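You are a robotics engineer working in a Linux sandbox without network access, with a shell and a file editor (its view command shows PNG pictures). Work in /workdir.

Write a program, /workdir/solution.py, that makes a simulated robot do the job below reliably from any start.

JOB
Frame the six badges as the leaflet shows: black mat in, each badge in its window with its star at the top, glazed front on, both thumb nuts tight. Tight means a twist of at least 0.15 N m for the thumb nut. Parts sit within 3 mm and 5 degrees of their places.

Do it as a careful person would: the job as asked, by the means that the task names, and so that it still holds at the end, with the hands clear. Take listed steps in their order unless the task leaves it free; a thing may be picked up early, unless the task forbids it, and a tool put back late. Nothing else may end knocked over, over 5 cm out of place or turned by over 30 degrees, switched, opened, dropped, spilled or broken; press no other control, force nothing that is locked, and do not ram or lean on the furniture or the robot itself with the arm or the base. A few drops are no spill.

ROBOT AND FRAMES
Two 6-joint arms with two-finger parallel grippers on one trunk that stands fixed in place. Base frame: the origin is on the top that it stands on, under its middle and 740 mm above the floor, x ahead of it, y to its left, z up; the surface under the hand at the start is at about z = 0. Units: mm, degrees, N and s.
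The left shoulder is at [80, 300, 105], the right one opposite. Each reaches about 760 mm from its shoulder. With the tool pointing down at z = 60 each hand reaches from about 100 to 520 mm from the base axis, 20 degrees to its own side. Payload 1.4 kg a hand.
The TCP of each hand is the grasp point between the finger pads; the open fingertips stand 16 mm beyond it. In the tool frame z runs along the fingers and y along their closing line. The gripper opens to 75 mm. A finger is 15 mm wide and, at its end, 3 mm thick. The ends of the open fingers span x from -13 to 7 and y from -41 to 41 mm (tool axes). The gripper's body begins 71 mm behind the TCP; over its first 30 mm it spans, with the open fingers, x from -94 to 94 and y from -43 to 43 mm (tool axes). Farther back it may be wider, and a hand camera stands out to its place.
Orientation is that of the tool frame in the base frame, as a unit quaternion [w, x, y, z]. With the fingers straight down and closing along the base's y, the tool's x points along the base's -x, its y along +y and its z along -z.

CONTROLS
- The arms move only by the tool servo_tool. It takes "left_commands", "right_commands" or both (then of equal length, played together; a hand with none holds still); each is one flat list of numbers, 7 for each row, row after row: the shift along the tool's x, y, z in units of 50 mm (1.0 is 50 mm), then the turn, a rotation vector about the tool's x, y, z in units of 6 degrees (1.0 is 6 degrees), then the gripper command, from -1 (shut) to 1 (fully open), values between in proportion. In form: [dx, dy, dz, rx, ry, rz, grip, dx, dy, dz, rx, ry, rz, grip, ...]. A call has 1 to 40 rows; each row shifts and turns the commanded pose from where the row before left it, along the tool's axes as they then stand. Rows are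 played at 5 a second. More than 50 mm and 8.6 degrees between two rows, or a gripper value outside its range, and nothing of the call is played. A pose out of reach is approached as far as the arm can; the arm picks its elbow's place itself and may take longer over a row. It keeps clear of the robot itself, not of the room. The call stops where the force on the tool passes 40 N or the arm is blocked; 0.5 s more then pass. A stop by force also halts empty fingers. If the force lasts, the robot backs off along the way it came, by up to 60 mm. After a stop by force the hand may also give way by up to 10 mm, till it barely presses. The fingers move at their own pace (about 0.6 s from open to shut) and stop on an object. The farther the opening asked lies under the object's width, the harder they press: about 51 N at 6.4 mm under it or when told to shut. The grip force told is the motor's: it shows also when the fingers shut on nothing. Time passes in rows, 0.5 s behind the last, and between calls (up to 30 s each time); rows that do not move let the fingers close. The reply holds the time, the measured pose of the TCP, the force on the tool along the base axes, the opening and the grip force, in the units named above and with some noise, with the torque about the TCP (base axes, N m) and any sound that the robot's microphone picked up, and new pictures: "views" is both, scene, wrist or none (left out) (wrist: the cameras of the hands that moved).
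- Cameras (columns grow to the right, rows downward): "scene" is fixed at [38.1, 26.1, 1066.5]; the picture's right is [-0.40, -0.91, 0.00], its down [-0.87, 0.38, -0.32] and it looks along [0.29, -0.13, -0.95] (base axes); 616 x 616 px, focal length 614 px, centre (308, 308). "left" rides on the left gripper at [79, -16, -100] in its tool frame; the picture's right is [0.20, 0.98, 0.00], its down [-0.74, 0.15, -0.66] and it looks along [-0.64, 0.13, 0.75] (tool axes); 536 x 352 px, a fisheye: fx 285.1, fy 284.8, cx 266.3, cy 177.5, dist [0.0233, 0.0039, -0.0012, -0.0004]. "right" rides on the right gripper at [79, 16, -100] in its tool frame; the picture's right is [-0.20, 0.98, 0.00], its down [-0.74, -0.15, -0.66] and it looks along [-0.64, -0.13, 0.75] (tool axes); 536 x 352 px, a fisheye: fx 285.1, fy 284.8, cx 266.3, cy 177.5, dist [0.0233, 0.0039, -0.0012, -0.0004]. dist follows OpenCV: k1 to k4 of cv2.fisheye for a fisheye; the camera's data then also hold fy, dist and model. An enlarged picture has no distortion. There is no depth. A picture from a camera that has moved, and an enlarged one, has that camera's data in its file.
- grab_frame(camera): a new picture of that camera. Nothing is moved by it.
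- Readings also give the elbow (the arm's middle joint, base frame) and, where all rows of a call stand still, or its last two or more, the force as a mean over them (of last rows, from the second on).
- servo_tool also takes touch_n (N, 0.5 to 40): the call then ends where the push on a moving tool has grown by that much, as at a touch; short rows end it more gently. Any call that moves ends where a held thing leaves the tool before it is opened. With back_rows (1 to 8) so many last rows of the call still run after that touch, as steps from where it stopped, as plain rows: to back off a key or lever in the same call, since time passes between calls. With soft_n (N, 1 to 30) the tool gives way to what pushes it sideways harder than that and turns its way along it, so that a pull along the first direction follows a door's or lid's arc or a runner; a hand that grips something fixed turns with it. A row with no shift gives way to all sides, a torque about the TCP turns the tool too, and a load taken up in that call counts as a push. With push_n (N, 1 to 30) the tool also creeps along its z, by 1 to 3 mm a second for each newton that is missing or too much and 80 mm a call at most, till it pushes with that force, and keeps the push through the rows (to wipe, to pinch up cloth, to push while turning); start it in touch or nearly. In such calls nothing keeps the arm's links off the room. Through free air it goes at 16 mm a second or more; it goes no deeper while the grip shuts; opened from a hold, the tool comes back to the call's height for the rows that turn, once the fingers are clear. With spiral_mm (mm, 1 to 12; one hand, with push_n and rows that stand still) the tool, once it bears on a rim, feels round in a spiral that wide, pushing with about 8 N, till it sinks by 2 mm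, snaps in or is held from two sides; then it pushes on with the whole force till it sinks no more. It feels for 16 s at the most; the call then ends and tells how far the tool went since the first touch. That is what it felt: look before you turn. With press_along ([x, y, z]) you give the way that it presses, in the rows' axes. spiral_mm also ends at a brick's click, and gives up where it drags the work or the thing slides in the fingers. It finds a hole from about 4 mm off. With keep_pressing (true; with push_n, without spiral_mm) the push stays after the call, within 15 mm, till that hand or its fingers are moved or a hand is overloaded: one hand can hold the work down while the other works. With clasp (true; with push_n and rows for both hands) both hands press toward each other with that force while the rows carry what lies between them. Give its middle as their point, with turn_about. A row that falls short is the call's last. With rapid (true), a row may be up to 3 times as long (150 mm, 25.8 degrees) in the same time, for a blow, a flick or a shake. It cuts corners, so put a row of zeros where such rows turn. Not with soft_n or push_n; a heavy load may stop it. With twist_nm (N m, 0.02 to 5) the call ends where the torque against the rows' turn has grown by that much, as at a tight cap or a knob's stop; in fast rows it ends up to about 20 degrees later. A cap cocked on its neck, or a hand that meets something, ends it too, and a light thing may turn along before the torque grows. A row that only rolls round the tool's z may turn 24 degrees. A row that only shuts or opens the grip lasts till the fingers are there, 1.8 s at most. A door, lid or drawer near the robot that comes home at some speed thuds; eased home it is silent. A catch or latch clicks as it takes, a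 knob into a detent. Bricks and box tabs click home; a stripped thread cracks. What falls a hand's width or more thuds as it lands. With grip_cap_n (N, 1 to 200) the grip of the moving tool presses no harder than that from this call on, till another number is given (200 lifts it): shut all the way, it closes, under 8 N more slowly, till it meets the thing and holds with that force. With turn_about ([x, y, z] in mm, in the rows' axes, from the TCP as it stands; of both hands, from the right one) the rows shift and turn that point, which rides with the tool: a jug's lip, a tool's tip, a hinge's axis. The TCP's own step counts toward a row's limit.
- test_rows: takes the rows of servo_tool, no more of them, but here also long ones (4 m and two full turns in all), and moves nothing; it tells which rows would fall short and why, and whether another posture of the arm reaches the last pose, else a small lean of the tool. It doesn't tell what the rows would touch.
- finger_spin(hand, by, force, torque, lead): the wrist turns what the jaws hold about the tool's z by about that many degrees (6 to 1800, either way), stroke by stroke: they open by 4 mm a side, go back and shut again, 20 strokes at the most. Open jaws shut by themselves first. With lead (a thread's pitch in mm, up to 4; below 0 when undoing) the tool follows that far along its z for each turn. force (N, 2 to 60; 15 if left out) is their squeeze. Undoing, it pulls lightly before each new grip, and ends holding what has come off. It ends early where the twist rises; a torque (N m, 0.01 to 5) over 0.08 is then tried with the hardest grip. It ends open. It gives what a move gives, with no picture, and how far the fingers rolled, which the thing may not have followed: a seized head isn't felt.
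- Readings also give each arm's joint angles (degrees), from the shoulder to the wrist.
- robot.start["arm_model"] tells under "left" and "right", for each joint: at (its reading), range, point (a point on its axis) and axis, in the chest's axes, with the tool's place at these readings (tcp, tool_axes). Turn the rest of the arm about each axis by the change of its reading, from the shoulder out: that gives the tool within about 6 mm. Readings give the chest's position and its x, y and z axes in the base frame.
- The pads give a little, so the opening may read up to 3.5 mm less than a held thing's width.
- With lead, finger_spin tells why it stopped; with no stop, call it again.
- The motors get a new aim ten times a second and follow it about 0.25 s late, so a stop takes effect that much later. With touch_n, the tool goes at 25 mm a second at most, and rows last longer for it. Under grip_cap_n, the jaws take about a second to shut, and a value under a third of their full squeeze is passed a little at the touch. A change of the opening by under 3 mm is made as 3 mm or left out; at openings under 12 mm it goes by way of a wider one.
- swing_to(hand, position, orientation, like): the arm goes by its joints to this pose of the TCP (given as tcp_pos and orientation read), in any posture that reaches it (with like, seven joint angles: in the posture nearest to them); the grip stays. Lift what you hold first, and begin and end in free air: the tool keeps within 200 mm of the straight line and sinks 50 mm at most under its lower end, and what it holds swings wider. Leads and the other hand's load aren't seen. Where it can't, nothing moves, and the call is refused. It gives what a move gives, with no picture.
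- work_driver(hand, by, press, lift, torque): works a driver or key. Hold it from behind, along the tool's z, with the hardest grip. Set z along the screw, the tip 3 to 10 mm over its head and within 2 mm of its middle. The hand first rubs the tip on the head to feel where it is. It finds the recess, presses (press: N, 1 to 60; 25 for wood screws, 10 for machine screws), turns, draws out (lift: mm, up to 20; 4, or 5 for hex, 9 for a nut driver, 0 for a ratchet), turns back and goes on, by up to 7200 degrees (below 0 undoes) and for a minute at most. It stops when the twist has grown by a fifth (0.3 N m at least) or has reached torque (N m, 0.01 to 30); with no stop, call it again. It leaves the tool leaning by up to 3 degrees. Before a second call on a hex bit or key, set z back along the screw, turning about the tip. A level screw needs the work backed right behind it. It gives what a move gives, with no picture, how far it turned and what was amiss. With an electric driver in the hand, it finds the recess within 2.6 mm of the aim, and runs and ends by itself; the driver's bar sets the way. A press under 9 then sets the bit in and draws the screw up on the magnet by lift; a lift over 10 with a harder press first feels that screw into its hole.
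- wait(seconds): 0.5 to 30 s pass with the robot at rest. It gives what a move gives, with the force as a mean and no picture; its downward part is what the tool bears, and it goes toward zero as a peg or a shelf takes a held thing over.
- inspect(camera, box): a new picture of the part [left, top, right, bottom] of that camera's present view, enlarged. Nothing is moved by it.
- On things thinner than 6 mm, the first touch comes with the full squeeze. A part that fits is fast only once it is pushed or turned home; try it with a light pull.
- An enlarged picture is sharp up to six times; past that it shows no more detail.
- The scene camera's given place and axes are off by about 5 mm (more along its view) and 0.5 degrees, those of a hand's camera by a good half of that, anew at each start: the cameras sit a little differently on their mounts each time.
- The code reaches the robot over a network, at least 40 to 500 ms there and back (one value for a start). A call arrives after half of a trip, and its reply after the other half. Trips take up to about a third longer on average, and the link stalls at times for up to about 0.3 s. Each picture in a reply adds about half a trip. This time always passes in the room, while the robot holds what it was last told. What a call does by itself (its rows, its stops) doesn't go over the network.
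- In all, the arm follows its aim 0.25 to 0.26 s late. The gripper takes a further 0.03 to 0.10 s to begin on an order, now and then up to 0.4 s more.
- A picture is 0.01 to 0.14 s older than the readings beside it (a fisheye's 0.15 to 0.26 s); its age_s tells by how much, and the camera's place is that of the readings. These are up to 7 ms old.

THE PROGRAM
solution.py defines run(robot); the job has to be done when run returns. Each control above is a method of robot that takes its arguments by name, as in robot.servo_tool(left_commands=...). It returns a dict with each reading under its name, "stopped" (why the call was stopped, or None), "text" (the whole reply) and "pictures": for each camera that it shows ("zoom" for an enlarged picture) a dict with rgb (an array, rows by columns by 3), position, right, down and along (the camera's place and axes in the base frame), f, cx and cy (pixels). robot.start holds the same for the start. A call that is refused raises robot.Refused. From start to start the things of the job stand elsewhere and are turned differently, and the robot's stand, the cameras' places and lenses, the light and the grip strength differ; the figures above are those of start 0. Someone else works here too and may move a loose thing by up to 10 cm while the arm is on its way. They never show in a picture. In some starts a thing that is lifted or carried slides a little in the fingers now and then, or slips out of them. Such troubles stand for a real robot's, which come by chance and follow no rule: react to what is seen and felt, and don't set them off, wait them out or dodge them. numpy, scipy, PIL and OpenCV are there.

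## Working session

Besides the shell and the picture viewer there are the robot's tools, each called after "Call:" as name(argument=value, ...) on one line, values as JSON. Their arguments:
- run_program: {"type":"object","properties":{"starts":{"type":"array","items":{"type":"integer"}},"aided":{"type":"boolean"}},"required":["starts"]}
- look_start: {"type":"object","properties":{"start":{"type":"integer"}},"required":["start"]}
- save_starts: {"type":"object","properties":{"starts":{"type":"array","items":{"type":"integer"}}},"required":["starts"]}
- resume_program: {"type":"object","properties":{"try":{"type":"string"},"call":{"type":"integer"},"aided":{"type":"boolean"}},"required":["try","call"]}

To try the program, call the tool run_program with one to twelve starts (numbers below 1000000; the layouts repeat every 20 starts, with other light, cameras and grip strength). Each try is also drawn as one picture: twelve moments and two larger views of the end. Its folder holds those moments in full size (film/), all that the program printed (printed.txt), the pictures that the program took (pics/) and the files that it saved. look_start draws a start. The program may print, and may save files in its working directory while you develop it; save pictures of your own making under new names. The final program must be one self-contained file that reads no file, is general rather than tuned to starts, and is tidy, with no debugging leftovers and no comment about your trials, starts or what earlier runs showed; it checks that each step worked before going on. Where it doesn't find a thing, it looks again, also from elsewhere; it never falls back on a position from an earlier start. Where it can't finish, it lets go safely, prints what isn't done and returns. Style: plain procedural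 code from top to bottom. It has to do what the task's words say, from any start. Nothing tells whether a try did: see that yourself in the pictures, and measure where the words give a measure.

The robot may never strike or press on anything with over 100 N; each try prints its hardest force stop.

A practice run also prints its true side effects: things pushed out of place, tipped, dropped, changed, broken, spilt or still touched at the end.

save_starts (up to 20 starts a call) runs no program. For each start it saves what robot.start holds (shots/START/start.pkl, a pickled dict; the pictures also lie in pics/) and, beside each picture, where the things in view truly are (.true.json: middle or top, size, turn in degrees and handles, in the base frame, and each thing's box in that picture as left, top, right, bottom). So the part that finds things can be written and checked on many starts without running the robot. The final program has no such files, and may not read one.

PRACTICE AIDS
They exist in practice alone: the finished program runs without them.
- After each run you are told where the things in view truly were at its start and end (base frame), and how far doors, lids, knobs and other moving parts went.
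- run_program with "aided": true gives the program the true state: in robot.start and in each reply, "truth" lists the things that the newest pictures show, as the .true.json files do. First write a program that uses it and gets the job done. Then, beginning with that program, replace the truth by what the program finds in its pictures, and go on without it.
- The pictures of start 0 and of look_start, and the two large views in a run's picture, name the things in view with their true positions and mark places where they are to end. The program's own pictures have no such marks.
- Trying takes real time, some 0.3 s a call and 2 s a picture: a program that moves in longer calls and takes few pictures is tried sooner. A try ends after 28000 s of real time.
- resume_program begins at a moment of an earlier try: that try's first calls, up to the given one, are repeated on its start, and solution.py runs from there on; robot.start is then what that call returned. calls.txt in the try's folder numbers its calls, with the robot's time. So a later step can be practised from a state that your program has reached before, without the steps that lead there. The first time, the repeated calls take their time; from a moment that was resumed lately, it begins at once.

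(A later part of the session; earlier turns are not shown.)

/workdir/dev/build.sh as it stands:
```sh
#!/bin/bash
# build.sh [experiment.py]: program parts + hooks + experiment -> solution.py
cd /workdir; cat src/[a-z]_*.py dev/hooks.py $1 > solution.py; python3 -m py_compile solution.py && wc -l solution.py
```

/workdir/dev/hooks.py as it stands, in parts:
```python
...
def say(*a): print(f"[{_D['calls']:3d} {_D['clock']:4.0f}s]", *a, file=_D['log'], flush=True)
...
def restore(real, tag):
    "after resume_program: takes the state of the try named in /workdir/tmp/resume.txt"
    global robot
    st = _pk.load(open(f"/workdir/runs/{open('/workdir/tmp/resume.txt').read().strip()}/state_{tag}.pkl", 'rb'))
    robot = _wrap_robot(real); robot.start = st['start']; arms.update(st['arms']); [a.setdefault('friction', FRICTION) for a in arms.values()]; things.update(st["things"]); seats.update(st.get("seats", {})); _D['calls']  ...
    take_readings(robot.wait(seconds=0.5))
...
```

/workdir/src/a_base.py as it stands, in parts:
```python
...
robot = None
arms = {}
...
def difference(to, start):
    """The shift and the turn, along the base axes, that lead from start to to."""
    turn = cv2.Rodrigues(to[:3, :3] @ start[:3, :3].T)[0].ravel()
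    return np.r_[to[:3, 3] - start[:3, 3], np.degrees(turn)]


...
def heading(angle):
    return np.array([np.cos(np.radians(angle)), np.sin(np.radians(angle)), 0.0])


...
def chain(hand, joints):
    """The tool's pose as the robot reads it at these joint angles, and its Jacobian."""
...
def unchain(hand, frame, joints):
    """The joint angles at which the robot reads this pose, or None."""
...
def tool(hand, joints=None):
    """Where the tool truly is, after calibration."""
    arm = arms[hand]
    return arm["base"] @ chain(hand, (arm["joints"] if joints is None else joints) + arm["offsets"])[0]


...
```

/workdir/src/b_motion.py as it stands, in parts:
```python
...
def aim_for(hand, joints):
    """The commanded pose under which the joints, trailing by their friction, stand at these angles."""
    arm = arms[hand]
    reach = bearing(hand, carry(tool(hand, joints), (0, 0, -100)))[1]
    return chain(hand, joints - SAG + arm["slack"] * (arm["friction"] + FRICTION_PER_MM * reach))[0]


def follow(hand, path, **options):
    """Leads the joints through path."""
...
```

```bash
cd /workdir && cat > dev/x9.py <<'E'
def run(real):
    restore(real, 'mishap3')
    hand = 'right'; arm = arms[hand]
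    q0 = unchain(hand, aim_for(hand, arm['joints']), arm['joints']); say('assumed', q0); aim = chain(hand, q0)[0]
    def probe(d, n=40):
        rows = [*(np.array(d) @ aim[:3, :3] / 50), 0, 0, 0, .3] * n
        say(d, robot.test_rows(right_commands=[float(v) for v in rows])['text'][:150].replace('\n', ' | '))
    probe(heading(46) * 1); probe((0, 0, 1)); probe((0, 0, 3))
    q = arm['joints']; path = [q + k * np.array([0, -2.5, 4, -1.6, 0, 0]) for k in range(1, 11)]
    r = follow(hand, path + path[-1:]); say([l for l in r['text'].split('\n') if ':' not in l[:22]]); say('goal', path[-1], 'got', arm['joints'], difference(tool(hand), tool(hand, path[-1])))
    q = arm['joints']; path = [q + k * np.array([0, -1.5, 2, -.5, 0, 0]) for k in range(1, 11)]
    r = follow(hand, path + path[-1:]); say('goal', path[-1], 'got', arm['joints'], difference(tool(hand), tool(hand, path[-1])))
    for j in (50, 42, 36, 30, 24):
        q = arm['joints']; goal = np.array([45, 75 - j * .7, j, 60, 90, 60.])
        r = follow(hand, list(np.linspace(q, goal, 16)[1:]) + [goal]); say('goal', goal, 'got', arm['joints'], difference(tool(hand), tool(hand, goal)), [l for l in r['text'].split('\n') if ':' not in l[:22]])
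        aim = aim_for(hand, arm['joints']); probe(heading(46) * 1)
E
dev/build.sh dev/x9.py
```

```text
1617 solution.py
```

Call:
resume_program(try="runs/028_start75", call=173)

```text
start 75: the program ran to its end; ended at 395 s after 16 calls; force stops 0; side effects: none; picture: runs/031_start75/film.png
truly, at the start (base frame, mm): window mat middle [459.0, -202.0, 21.0], turned -90.0 degrees; glazed front middle [439.0, 318.0, 27.0], turned -90.0 degrees; red souvenir badge middle [275.0, -202.0, 20.0], turned -55.0 degrees; yellow souvenir badge middle [345.0, -272.0, 20.0], turned -140.0 degrees; green souvenir badge middle [275.0, -132.0, 20.0], turned -70.0 degrees; blue souvenir badge middle [345.0, -132.0, 20.0], turned -115.0 degrees; purple souvenir badge middle [275.0, -272.0, 20.0], turned -30.0 degrees; orange souvenir badge middle [345.0, -202.0, 20.0], turned -130.0 degrees; thumb nut middle [292.0, 275.0, 16.0], turned -90.0 degrees; thumb nut middle [292.0, 355.0, 16.0], turned -90.0 degrees; badge frame work board middle [387.0, 60.0, 10.0], turned -90.0 degrees; shadow box middle [342.0, 60.0, 30.0], turned -90.0 degrees; badge frame leaflet middle [642.0, 60.0, 133.0], turned -90.0 degrees
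truly, at the end (base frame, mm): window mat middle [341.0, 62.0, 17.0], turned -90.0 degrees; glazed front middle [439.0, 318.0, 27.0], turned -90.0 degrees; red souvenir badge middle [275.0, -202.0, 20.0], turned -55.0 degrees; yellow souvenir badge middle [368.0, 60.0, 21.0], turned -91.0 degrees; green souvenir badge middle [372.0, 1.0, 19.0], turned -91.0 degrees; blue souvenir badge middle [345.0, -132.0, 20.0], turned -115.0 degrees; purple souvenir badge middle [275.0, -272.0, 20.0], turned -30.0 degrees; orange souvenir badge middle [345.0, -202.0, 20.0], turned -130.0 degrees; thumb nut middle [292.0, 275.0, 16.0], turned -90.0 degrees; thumb nut middle [292.0, 355.0, 16.0], turned -90.0 degrees; badge frame work board middle [387.0, 60.0, 10.0], turned -90.0 degrees; shadow box middle [342.0, 61.0, 30.0], turned -90.0 degrees; badge frame leaflet middle [642.0, 60.0, 133.0], turned -90.0 degrees; lanyard peg middle [180.0, 777.0, 32.0], turned -90.0 degrees; lanyard peg middle [130.0, 777.0, 32.0], turned -90.0 degrees; drying block middle [155.0, 802.0, 8.0], turned -90.0 degrees
```

```bash
cd /workdir; cut -c1-330 runs/031_start75/log.txt
```

```text
[174  370s] assumed [45.95 59.63 33.89 81.02 88.4  62.57]
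[175  370s] [0.69 0.72 0.  ] right hand would fall short: row 9, 15, 21, 32, 37 (row 9: joint 4 at its end (1 is at the shoulder); short by 3.0 mm and 0.0 degrees; no clear postur
[176  370s] (0, 0, 1) right hand would fall short: row 13, 21, 29, 37 (row 13: joint 4 at its end (1 is at the shoulder); short by 3.0 mm and 0.0 degrees; no clear posture 
[177  370s] (0, 0, 3) right hand would fall short: row 4, 7, 10, 13, 16, 19, 22, 25, 28, 31, 34, 37, 40 (row 4: joint 4 at its end (1 is at the shoulder); short by 4.0 mm a
[178  373s] ["right joints allow a turn about the tool's z of: [50.0, -190.0]"]
[178  373s] goal [45.54 32.34 75.34 63.72 87.36 61.51] got [45.69 32.9  71.69 72.25 87.53 61.75] [-14.77 -12.94  13.27  -3.84   3.87  -0.09]
[179  376s] goal [45.69 17.9  91.69 67.25 87.53 61.75] got [45.65 17.48 92.13 66.72 87.45 61.96] [ 0.29  0.37  0.37  0.41 -0.32 -0.26]
[180  380s] goal [45. 40. 50. 60. 90. 60.] got [44.72 40.86 49.67 60.41 89.85 59.6 ] [ 1.2  -1.93 -6.29 -0.67  0.68  0.15] ["right joints allow a turn about the tool's z of: [50.0, -180.0]"]
[181  380s] [0.69 0.72 0.  ] right hand would fall short: row 30 (row 30: the arm can't take that pose from this posture; short by 3.0 mm and 0.0 degrees; no clear posture reaches
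[182  384s] goal [45.  45.6 42.  60.  90.  60. ] got [45.05 45.83 41.48 59.   89.74 60.38] [ 3.15  4.75  2.94  1.18 -0.69 -0.16] ["right joints allow a turn about the tool's z of: [50.0, -20.0]"]
[183  384s] [0.69 0.72 0.  ] right hand would fall short: row 21, 29, 34, 38 (row 21: the arm can't take that pose from this posture; short by 3.0 mm and 0.0 degrees; no clear pos
[184  387s] goal [45.  49.8 36.  60.  90.  60. ] got [45.04 48.88 38.04 59.92 89.68 59.28] [-5.09 -3.27 -3.37 -0.78  0.73  0.82] ["right joints allow a turn about the tool's z of: [50.0, -20.0]"]
[185  387s] [0.69 0.72 0.  ] right hand would fall short: row 16, 24, 32, 40 (row 16: the arm can't take that pose from this posture; short by 3.0 mm and 0.0 degrees; no clear pos
[186  391s] goal [45. 54. 30. 60. 90. 60.] got [45.14 55.37 29.28 61.81 90.35 60.4 ] [ -3.84  -2.82 -12.44  -1.72   1.73  -0.38] ["right joints allow a turn about the tool's z of: [50.0, 0.0]"]
[187  391s] [0.69 0.72 0.  ] right hand would fall short: row 8, 12, 16, 20, 40 (row 8: the arm can't take that pose from this posture; short by 3.0 mm and 0.0 degrees; no clear p
[188  395s] goal [45.  58.2 24.  60.  90.  60. ] got [45.08 60.24 22.   59.   89.56 59.6 ] [ 4.53  6.79 -6.22  0.74 -0.61  0.65] ["right joints allow a turn about the tool's z of: [50.0, 0.0]"]
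[189  395s] [0.69 0.72 0.  ] right hand would fall short: row 16 (row 16: the arm is stretched; short by 3.0 mm and 0.0 degrees; no clear posture reaches the last pose from here; 
```

```bash
cd /workdir/dev && cat > t26.py <<'E'
from off import *
for r in sorted(glob.glob('/workdir/runs/02[68]_*')):
    J={'left':[],'right':[]}; O={}
    for f in glob.glob(r+'/p[0-9]*.pkl'):
        p=pickle.load(open(f,'rb'))
        if p['arm']: J[p['cam']].append(p['arm']['joints'])
    st=pickle.load(open(r+'/state_get_ready.pkl','rb'))
    s=r[-11:]
    for h in J:
        j=np.array(J[h]); top=np.sort(j[:,3])[::-1][:4]; s+=f" | {h[0]} off4 {st['arms'][h]['offsets'][3]:5.1f} top {top.round(1)} minj3 {j[:,2].min():.0f}"
    print(s)
E
python3 t26.py
```

```text
026_start40 | l off4  -2.3 top [86.1 86.  86.  85.8] minj3 43 | r off4  -1.1 top [86.2 86.2 86.  85.1] minj3 38
026_start41 | l off4   3.5 top [83.9 83.9 83.  78.9] minj3 54 | r off4  -1.0 top [86.1 86.1 85.8 85.3] minj3 45
026_start42 | l off4   1.5 top [85.6 85.6 83.9 83.4] minj3 43 | r off4   2.5 top [85.8 85.4 85.4 85.3] minj3 28
026_start43 | l off4  -2.4 top [85.5 85.2 83.9 83.9] minj3 43 | r off4   1.7 top [84.5 84.5 84.3 84.2] minj3 23
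026_start44 | l off4  -0.4 top [86.1 85.7 85.7 84.6] minj3 50 | r off4   0.6 top [86.5 86.5 85.7 84.9] minj3 26
026_start45 | l off4  -1.1 top [86.  83.4 83.1 81.3] minj3 24 | r off4  -1.4 top [85.9 85.2 84.2 84. ] minj3 27
026_start46 | l off4   1.5 top [85.5 85.5 84.8 84.5] minj3 35 | r off4   3.8 top [84.6 84.6 84.1 84.1] minj3 27
026_start47 | l off4  -2.0 top [84.  82.8 82.8 82.8] minj3 64 | r off4  -0.1 top [86.1 85.9 85.7 85.4] minj3 27
026_start49 | l off4  -4.4 top [85.5 85.1 85.  84.4] minj3 47 | r off4  -2.5 top [87.3 85.5 84.1 84.1] minj3 24
026_start51 | l off4  -3.0 top [84.7 82.3 81.9 81.9] minj3 65 | r off4   1.3 top [86.7 86.6 86.6 86.3] minj3 25
026_start52 | l off4   1.9 top [84.9 84.9 83.6 81.5] minj3 53 | r off4  -1.2 top [86.3 86.3 86.  85.8] minj3 26
026_start53 | l off4  -1.2 top [85.2 83.  82.1 82.1] minj3 58 | r off4   1.0 top [87.  87.  85.3 85.1] minj3 36
028_start72 | l off4   1.1 top [86.1 86.1 82.7 82.1] minj3 51 | r off4  -1.1 top [85.6 85.2 85.2 84.5] minj3 27
028_start73 | l off4  -1.8 top [85.  83.1 81.2 81. ] minj3 51 | r off4   0.9 top [85.8 85.7 85.7 85.4] minj3 32
028_start74 | l off4   0.3 top [86.5 86.5 86.2 86.2] minj3 29 | r off4   1.8 top [85.7 85.7 85.  85. ] minj3 28
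028_start75 | l off4  -2.5 top [85.9 85.9 85.5 85.4] minj3 51 | r off4   1.8 top [83.7 82.6 82.5 82.5] minj3 32
028_start76 | l off4  -0.5 top [86.3 86.2 85.7 85.2] minj3 38 | r off4   0.5 top [86.9 86.9 86.3 85.6] minj3 24
028_start77 | l off4  -0.1 top [86.6 85.1 85.1 84.7] minj3 52 | r off4   1.5 top [85.6 84.5 84.5 83.6] minj3 30
028_start78 | l off4  -3.4 top [86.5 85.8 85.1 84.8] minj3 50 | r off4  -0.9 top [85.8 85.1 84.7 84.4] minj3 26
028_start79 | l off4   1.0 top [84.8 84.8 82.2 81.5] minj3 54 | r off4  -0.1 top [86.6 86.3 85.1 85. ] minj3 24
028_start80 | l off4  -2.8 top [86.6 86.5 86.1 85.9] minj3 28 | r off4  -1.6 top [85.9 85.9 85.8 85.6] minj3 38
028_start81 | l off4   3.1 top [83.6 83.6 79.  78.7] minj3 56 | r off4  -1.4 top [86.4 86.4 85.5 85.5] minj3 42
028_start83 | l off4  -2.7 top [87.3 86.8 86.7 86.7] minj3 39 | r off4   1.9 top [85.7 84.5 84.1 83.5] minj3 19
028_start87 | l off4  -2.2 top [84.1 82.1 81.2 81.2] minj3 65 | r off4  -0.2 top [85.5 85.4 85.2 84.9] minj3 30
```

```bash
cd /workdir && cat > dev/x9.py <<'E'
def run(real):
    restore(real, 'mishap3')
    hand = 'right'; arm = arms[hand]
    q = arm['joints']; path = [q + k * np.array([0, -2.5, 4, -1.6, 0, 0]) for k in range(1, 11)]
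    follow(hand, path + path[-1:])
    def go(goal, n=8):
        r = follow(hand, list(np.linspace(arm['joints'], goal, n + 1)[1:]) + [goal]); return r
    for j6 in (110, 90, 75, 60, 45, 30, 0, -30, -45, -60, -90):
        go(np.array([30, 25, 65, 74, 87.4, j6]))
        r = go(np.array([30, 25, 65, 85.5, 87.4, j6]), 6)
        say(j6, arm['joints'], r['right_ft_force'], r['right_torque'], [l for l in r['text'].split('\n') if ':' not in l[:22]])
E
dev/build.sh dev/x9.py
```

```text
1612 solution.py
```

Call:
resume_program(try="runs/028_start75", call=173)

```text
start 75: the program ran to its end; ended at 424 s after 24 calls; force stops 0; side effects: none; picture: runs/032_start75/film.png
truly, at the start (base frame, mm): window mat middle [459.0, -202.0, 21.0], turned -90.0 degrees; glazed front middle [439.0, 318.0, 27.0], turned -90.0 degrees; red souvenir badge middle [275.0, -202.0, 20.0], turned -55.0 degrees; yellow souvenir badge middle [345.0, -272.0, 20.0], turned -140.0 degrees; green souvenir badge middle [275.0, -132.0, 20.0], turned -70.0 degrees; blue souvenir badge middle [345.0, -132.0, 20.0], turned -115.0 degrees; purple souvenir badge middle [275.0, -272.0, 20.0], turned -30.0 degrees; orange souvenir badge middle [345.0, -202.0, 20.0], turned -130.0 degrees; thumb nut middle [292.0, 275.0, 16.0], turned -90.0 degrees; thumb nut middle [292.0, 355.0, 16.0], turned -90.0 degrees; badge frame work board middle [387.0, 60.0, 10.0], turned -90.0 degrees; shadow box middle [342.0, 60.0, 30.0], turned -90.0 degrees; badge frame leaflet middle [642.0, 60.0, 133.0], turned -90.0 degrees
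truly, at the end (base frame, mm): window mat middle [341.0, 62.0, 17.0], turned -90.0 degrees; glazed front middle [439.0, 318.0, 27.0], turned -90.0 degrees; red souvenir badge middle [275.0, -202.0, 20.0], turned -55.0 degrees; yellow souvenir badge middle [368.0, 60.0, 21.0], turned -91.0 degrees; green souvenir badge middle [372.0, 1.0, 19.0], turned -91.0 degrees; blue souvenir badge middle [345.0, -132.0, 20.0], turned -115.0 degrees; purple souvenir badge middle [275.0, -272.0, 20.0], turned -30.0 degrees; orange souvenir badge middle [345.0, -202.0, 20.0], turned -130.0 degrees; thumb nut middle [292.0, 275.0, 16.0], turned -90.0 degrees; thumb nut middle [292.0, 355.0, 16.0], turned -90.0 degrees; badge frame work board middle [387.0, 60.0, 10.0], turned -90.0 degrees; shadow box middle [342.0, 61.0, 30.0], turned -90.0 degrees; badge frame leaflet middle [642.0, 60.0, 133.0], turned -90.0 degrees; lanyard peg middle [180.0, 777.0, 32.0], turned -90.0 degrees; lanyard peg middle [130.0, 777.0, 32.0], turned -90.0 degrees; drying block middle [155.0, 802.0, 8.0], turned -90.0 degrees
```

```bash
cd /workdir && cut -c1-330 runs/032_start75/log.txt
```

```text
[177  378s] 110 [ 30.18  26.24  64.28  84.57  87.39 110.63] [-5.8, -3.3, -4.1] [0.14, -0.13, 0.07] ["right joints allow a turn about the tool's z of: [0.0, -10.0]"]
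[179  382s] 90 [30.27 25.72 64.41 84.66 86.87 90.12] [-5.1, -3.9, -2.8] [0.03, -0.13, 0.05] ["right joints allow a turn about the tool's z of: [20.0, -10.0]"]
[181  386s] 75 [30.26 25.55 64.45 84.66 87.17 74.53] [-2.9, -2.0, -3.3] [-0.03, -0.14, -0.09] ["right joints allow a turn about the tool's z of: [40.0, -10.0]"]
[183  391s] 60 [30.15 25.71 64.31 84.72 86.98 59.54] [-5.5, -3.0, -2.5] [0.04, -0.16, -0.09] ["right joints allow a turn about the tool's z of: [50.0, -10.0]"]
[185  395s] 45 [30.25 25.57 65.31 84.76 87.13 44.86] [0.6, -1.4, 1.5] [-0.08, -0.13, -0.04] ["right joints allow a turn about the tool's z of: [70.0, -30.0]"]
[187  400s] 30 [30.15 25.48 65.33 84.75 86.87 29.82] [-0.1, -0.7, 2.1] [-0.01, -0.15, -0.08] ["right joints allow a turn about the tool's z of: [90.0, -150.0]"]
[189  405s] 0 [30.19 25.52 65.34 84.7  87.14 -0.36] [-0.1, -0.4, 1.0] [0.03, -0.14, -0.06] ["right joints allow a turn about the tool's z of: [120.0, -120.0]"]
[191  409s] -30 [ 30.26  25.38  65.9   84.72  87.01 -30.46] [1.2, -0.4, 1.1] [0.01, -0.06, -0.07] ["right joints allow a turn about the tool's z of: [150.0, -80.0]"]
[193  414s] -45 [ 30.22  25.53  65.42  84.81  87.03 -44.53] [0.5, -0.5, 1.4] [0.03, -0.14, 0.03] ["right joints allow a turn about the tool's z of: [170.0, -70.0]"]
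[195  419s] -60 [ 30.34  25.6   65.26  84.68  87.16 -59.79] [-1.2, -0.8, 1.5] [0.01, -0.12, 0.03] ["right joints allow a turn about the tool's z of: [20.0, -50.0]"]
[197  424s] -90 [ 30.25  25.54  66.32  84.52  87.11 -90.17] [-0.9, -0.6, 1.5] [0.02, -0.11, 0.02] ["right joints allow a turn about the tool's z of: [20.0, -20.0]"]
```

```bash
cd /workdir; ls; ls src dev; wc -l src/*.py
```

```text
__pycache__
dev
pics
runs
shots
solution.py
src
start0
tmp
dev:
build.sh
c1.py
c2.py
c3.py
e2.py
e3.py
e4.py
e5.py
e6.py
ed.py
f1.py
g1.py
g2.py
geo.py
hooks.py
k1.py
k2.py
kin.py
lg.sh
lib0.py
mont.py
off.py
show.py
t1.py
t10.py
t11.py
t12.py
t13.py
t14.py
t15.py
t16.py
t17.py
t18.py
t19.py
t2.py
t20.py
t21.py
t22.py
t23.py
t24.py
t25.py
t26.py
t3.py
t4.py
t5.py
t6.py
t7.py
t8.py
t9.py
x1.py
x2.py
x3.py
x4.py
x5.py
x6.py
x7.py
x8.py
x9.py

src:
a_base.py
b_motion.py
c_vision.py
d_find.py
e_handle.py
f_steps.py
g_run.py
  204 src/a_base.py
  148 src/b_motion.py
  347 src/c_vision.py
  239 src/d_find.py
  307 src/e_handle.py
  221 src/f_steps.py
   62 src/g_run.py
 1528 total
```

```bash
cd /workdir; cat src/a_base.py
```

```text
"""Frames six badges in the shadow box: mat, badges, glazed front, two thumb nuts.

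Units are mm and degrees. A pose is a 4 x 4 matrix in the base frame. A thing's own
frame lies in the middle of its top face, with z up and x toward the top of the picture.
"""
import cv2
import numpy as np
from scipy.optimize import least_squares

# The leaflet: the badges in the order of its steps, each with its window's place in the mat.
WINDOWS = {"green": (31, -61), "yellow": (31, 0), "red": (31, 61),
           "orange": (-31, -61), "purple": (-31, 0), "blue": (-31, 61)}
HUES = {"red": 358, "orange": 24, "yellow": 45, "green": 141, "blue": 220, "purple": 273}

# The kit.
FRAME_OUTER, FRAME_INNER, MAT_HALF = (85, 115), (65, 95), (64, 94)
BOX_TOP, BOX_DEPTH, BOARD_TOP, CHAMFER = 27.0, 13.0, 9.0, 1.5
STUD_Y, STUD_HEIGHT, STUD_RADIUS, PITCH = 105.0, 23.0, 3.0, 1.0
STUDS = {"left nut": (0, STUD_Y), "right nut": (0, -STUD_Y)}
WINDOW_RADIUS, BADGE_RADIUS = 23.0, 22.0
NUT_RADIUS, NUT_GRIP, COLLAR_RADIUS, BORE_RADIUS = 11.72, 9.4, 7.0, 3.2
RING_RADII, STAR_OFFSET, STAR_RADII = (17.4, 18.4), 7.2, (7.4, 2.8)
THICKNESS = {"box": 18.0, "front": 15.0, "mat": 3.0, "badge": 8.0, "nut": 14.0}
SIZES = {"box": 115, "front": 115, "mat": 94, "badge": 22, "nut": 12}  # from the middle to the end

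# The robot.
SIDE, OTHER = {"left": 1, "right": -1}, {"left": "right", "right": "left"}
JOINTS = [0, 1, 3, 4, 5, 6]
FRICTION = np.array([0.5, 0.15, 1.2, 1.2, 1.1, 1.0])  # about how far each joint trails its aim
FRICTION_PER_MM = np.array([0, 0.0043, 0, 0, 0, 0])  # the shoulder's grows with the reach
SAG = np.array([0, 0, 0.35, 0, 0, 0])
FINGERTIP, TRUNK_RADIUS = 16.0, 80.0
# For each kind of thing: the opening with which to come down, its width in the grip, and the squeeze.
GRIPS = {"mat": (36, 18, 25), "badge": (57, 44, 25), "front": (40, 20, 50), "nut": (40, 24, 25)}
HOVER = {"mat": 18, "badge": 17, "front": 30, "nut": 28}  # how far above its place a thing is lined up
CLEAR_HEIGHT = 65.0  # above the studs and their nuts, the highest things on the board
STROKE_ROLL = 112.0  # a stroke on a nut goes from this roll of the tool to its opposite
NUDGES = [(0, 0), (0, 0), (0, 1.2), (0, -1.2), (1.2, 0), (-1.2, 0), (0, 0)]  # aims in turn at a stud
ASKEW = 15.0  # a badge or nut that leans more than this is first set upright
TWIST = 0.3  # N m; twice what the nuts need

robot = None
arms = {}
things = {}  # name -> the pose in which it was last seen
seats = {}  # badge -> its measured pose in the box's frame
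failures = []  # (name, the tool's yaw) of each vain try to pick a thing up


# ---------------------------------------------------------------- poses

def pose(position=(0, 0, 0), turn=(0, 0, 0)):
    result = np.eye(4)
    result[:3, :3] = cv2.Rodrigues(np.radians(np.array(turn, float)))[0]
    result[:3, 3] = position
    return result


def inverse(frame):
    return np.linalg.inv(frame)


def carry(frame, points):
    return np.asarray(points, float) @ frame[:3, :3].T + frame[:3, 3]


def difference(to, start):
    """The shift and the turn, along the base axes, that lead from start to to."""
    turn = cv2.Rodrigues(to[:3, :3] @ start[:3, :3].T)[0].ravel()
    return np.r_[to[:3, 3] - start[:3, 3], np.degrees(turn)]


def moved(frame, shift=(0, 0, 0), turn=(0, 0, 0)):
    """The frame shifted along the base axes and turned about its own origin."""
    result = pose(turn=turn) @ frame
    result[:3, 3] = frame[:3, 3] + shift
    return result


def raised(frame, height):
    return moved(frame, (0, 0, height))


def yaw_of(frame):
    return np.degrees(np.arctan2(frame[1, 0], frame[0, 0]))


def tilt_of(frame):
    return np.degrees(np.arccos(np.clip(frame[2, 2], -1, 1)))


def spun_like(frame, other):
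    """The frame, turned about its own z to agree best with other."""
    turn = (inverse(frame) @ other)[:2, :2]
    return frame @ pose(turn=(0, 0, np.degrees(np.arctan2(turn[1, 0] - turn[0, 1], turn.trace()))))


def levelled(frame):
    return pose(frame[:3, 3], (0, 0, yaw_of(frame)))


def wrapped(angle, period=360):
    return (angle + period / 2) % period - period / 2


def heading(angle):
    return np.array([np.cos(np.radians(angle)), np.sin(np.radians(angle)), 0.0])


def hand_pose(tips, yaw, tilt=0.0):
    """The tool pointing down with its fingertips at tips. Its camera looks toward yaw,
    and the fingers point forward by tilt."""
    return pose(tips, (0, 0, yaw)) @ pose(turn=(0, 180 - tilt, 0)) @ pose((0, 0, -FINGERTIP))


def kind_of(name):
    return "badge" if name in WINDOWS else name.split()[-1]


# ---------------------------------------------------------------- the arms' geometry

def set_up_arm(hand):
    start = robot.start
    model, chest = start["arm_model"][hand], np.array(start["chest position"])
    axes = np.array(model["axis"])[JOINTS]
    u, _, vt = np.linalg.svd(np.array(model["tool_axes"]).T)
    rest = pose(np.array(model["tcp"]) + chest)
    rest[:3, :3] = u @ vt
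    at = np.array(model["at"])[JOINTS]
    mount = inverse(rest) @ camera_pose(start["pictures"][hand])
    arms[hand] = {
        "at": at, "range": np.array(model["range"])[JOINTS], "rest": rest,
        "points": np.array(model["point"])[JOINTS] + chest,
        "axes": axes / np.linalg.norm(axes, axis=1)[:, None],
        "stated mount": mount, "mount": mount, "offsets": np.zeros(6), "base": np.eye(4),
        "joints": at, "slack": np.zeros(6), "friction": FRICTION, "grip": 1.0, "gap": start[hand + "_finger_gap"],
        "held": None, "in hand": None, "taken from": None, "parked": False,
        "spread": [30, 30, 15, 4, 4, 6]}


def chain(hand, joints):
    """The tool's pose as the robot reads it at these joint angles, and its Jacobian."""
    arm, frame, axes, points = arms[hand], np.eye(4), [], []
    for axis, point, angle in zip(arm["axes"], arm["points"], joints - arm["at"]):
        axes.append(frame[:3, :3] @ axis)
        points.append(carry(frame, point))
        link = pose(turn=axis * angle)
        link[:3, 3] = point - link[:3, :3] @ point
        frame = frame @ link
    frame = frame @ arm["rest"]
    shifts = np.radians(np.cross(axes, frame[:3, 3] - np.array(points)))
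    return frame, np.hstack([shifts, axes]).T


def unchain(hand, frame, joints):
    """The joint angles at which the robot reads this pose, or None."""
    for _ in range(30):
        now, jacobian = chain(hand, joints)
        error = difference(frame, now)
        if np.abs(error).max() < 2e-3:
            return joints
        step = np.linalg.solve(jacobian.T @ jacobian + 1e-4 * np.eye(6), jacobian.T @ error)
        joints = joints + step * min(1.0, 25 / np.abs(step).max())
    return None


def tool(hand, joints=None):
    """Where the tool truly is, after calibration."""
    arm = arms[hand]
    return arm["base"] @ chain(hand, (arm["joints"] if joints is None else joints) + arm["offsets"])[0]


def bearing(hand, point):
    """The direction and the distance of a point from the arm's upright axis."""
    x, y = point[:2] - carry(arms[hand]["base"], arms[hand]["points"][0])[:2]
    return np.degrees(np.arctan2(y, x)), np.hypot(x, y)


def solve(hand, frame, margin=2.0):
    """The joint readings that truly bring the tool to this pose, or None if it is out of reach."""
    arm = arms[hand]
    frame = inverse(arm["base"]) @ frame
    azimuth = np.degrees(np.arctan2(*(carry(frame, (0, 0, -150)) - arm["points"][0])[1::-1]))
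    ahead, aside, up = frame[:3, 2] @ pose(turn=(0, 0, azimuth))[:3, :3]
    pitch, swing = np.degrees([np.arctan2(ahead, -up), np.arcsin(aside)])
    guess = np.array([azimuth * arm["axes"][0, 2], 25, 90, 65 - pitch, 90 + swing * arm["axes"][4, 0], 0])
    guess[5] = -yaw_of(inverse(chain(hand, guess)[0]) @ frame) * arm["axes"][5, 2]
    joints = unchain(hand, frame, guess)
    if joints is None:
        return None
    joints = joints - arm["offsets"]
    low, high = arm["range"].T
    return joints if np.all((joints > low + margin) & (joints < high - margin)) and joints[2] > 25 else None


def solve_leaning(hand, frame, margin=2.0):
    """As solve, but the fingers may point outward as far as the reach demands."""
    outward = heading(bearing(hand, frame[:3, 3])[0] - 90)
    for lean in range(0, 41, 1):
        joints = solve(hand, moved(frame, turn=outward * lean), margin)
        if joints is not None:
            return joints
    raise RuntimeError(f"the {hand} hand cannot reach {frame[:3, 3].round()}")
```

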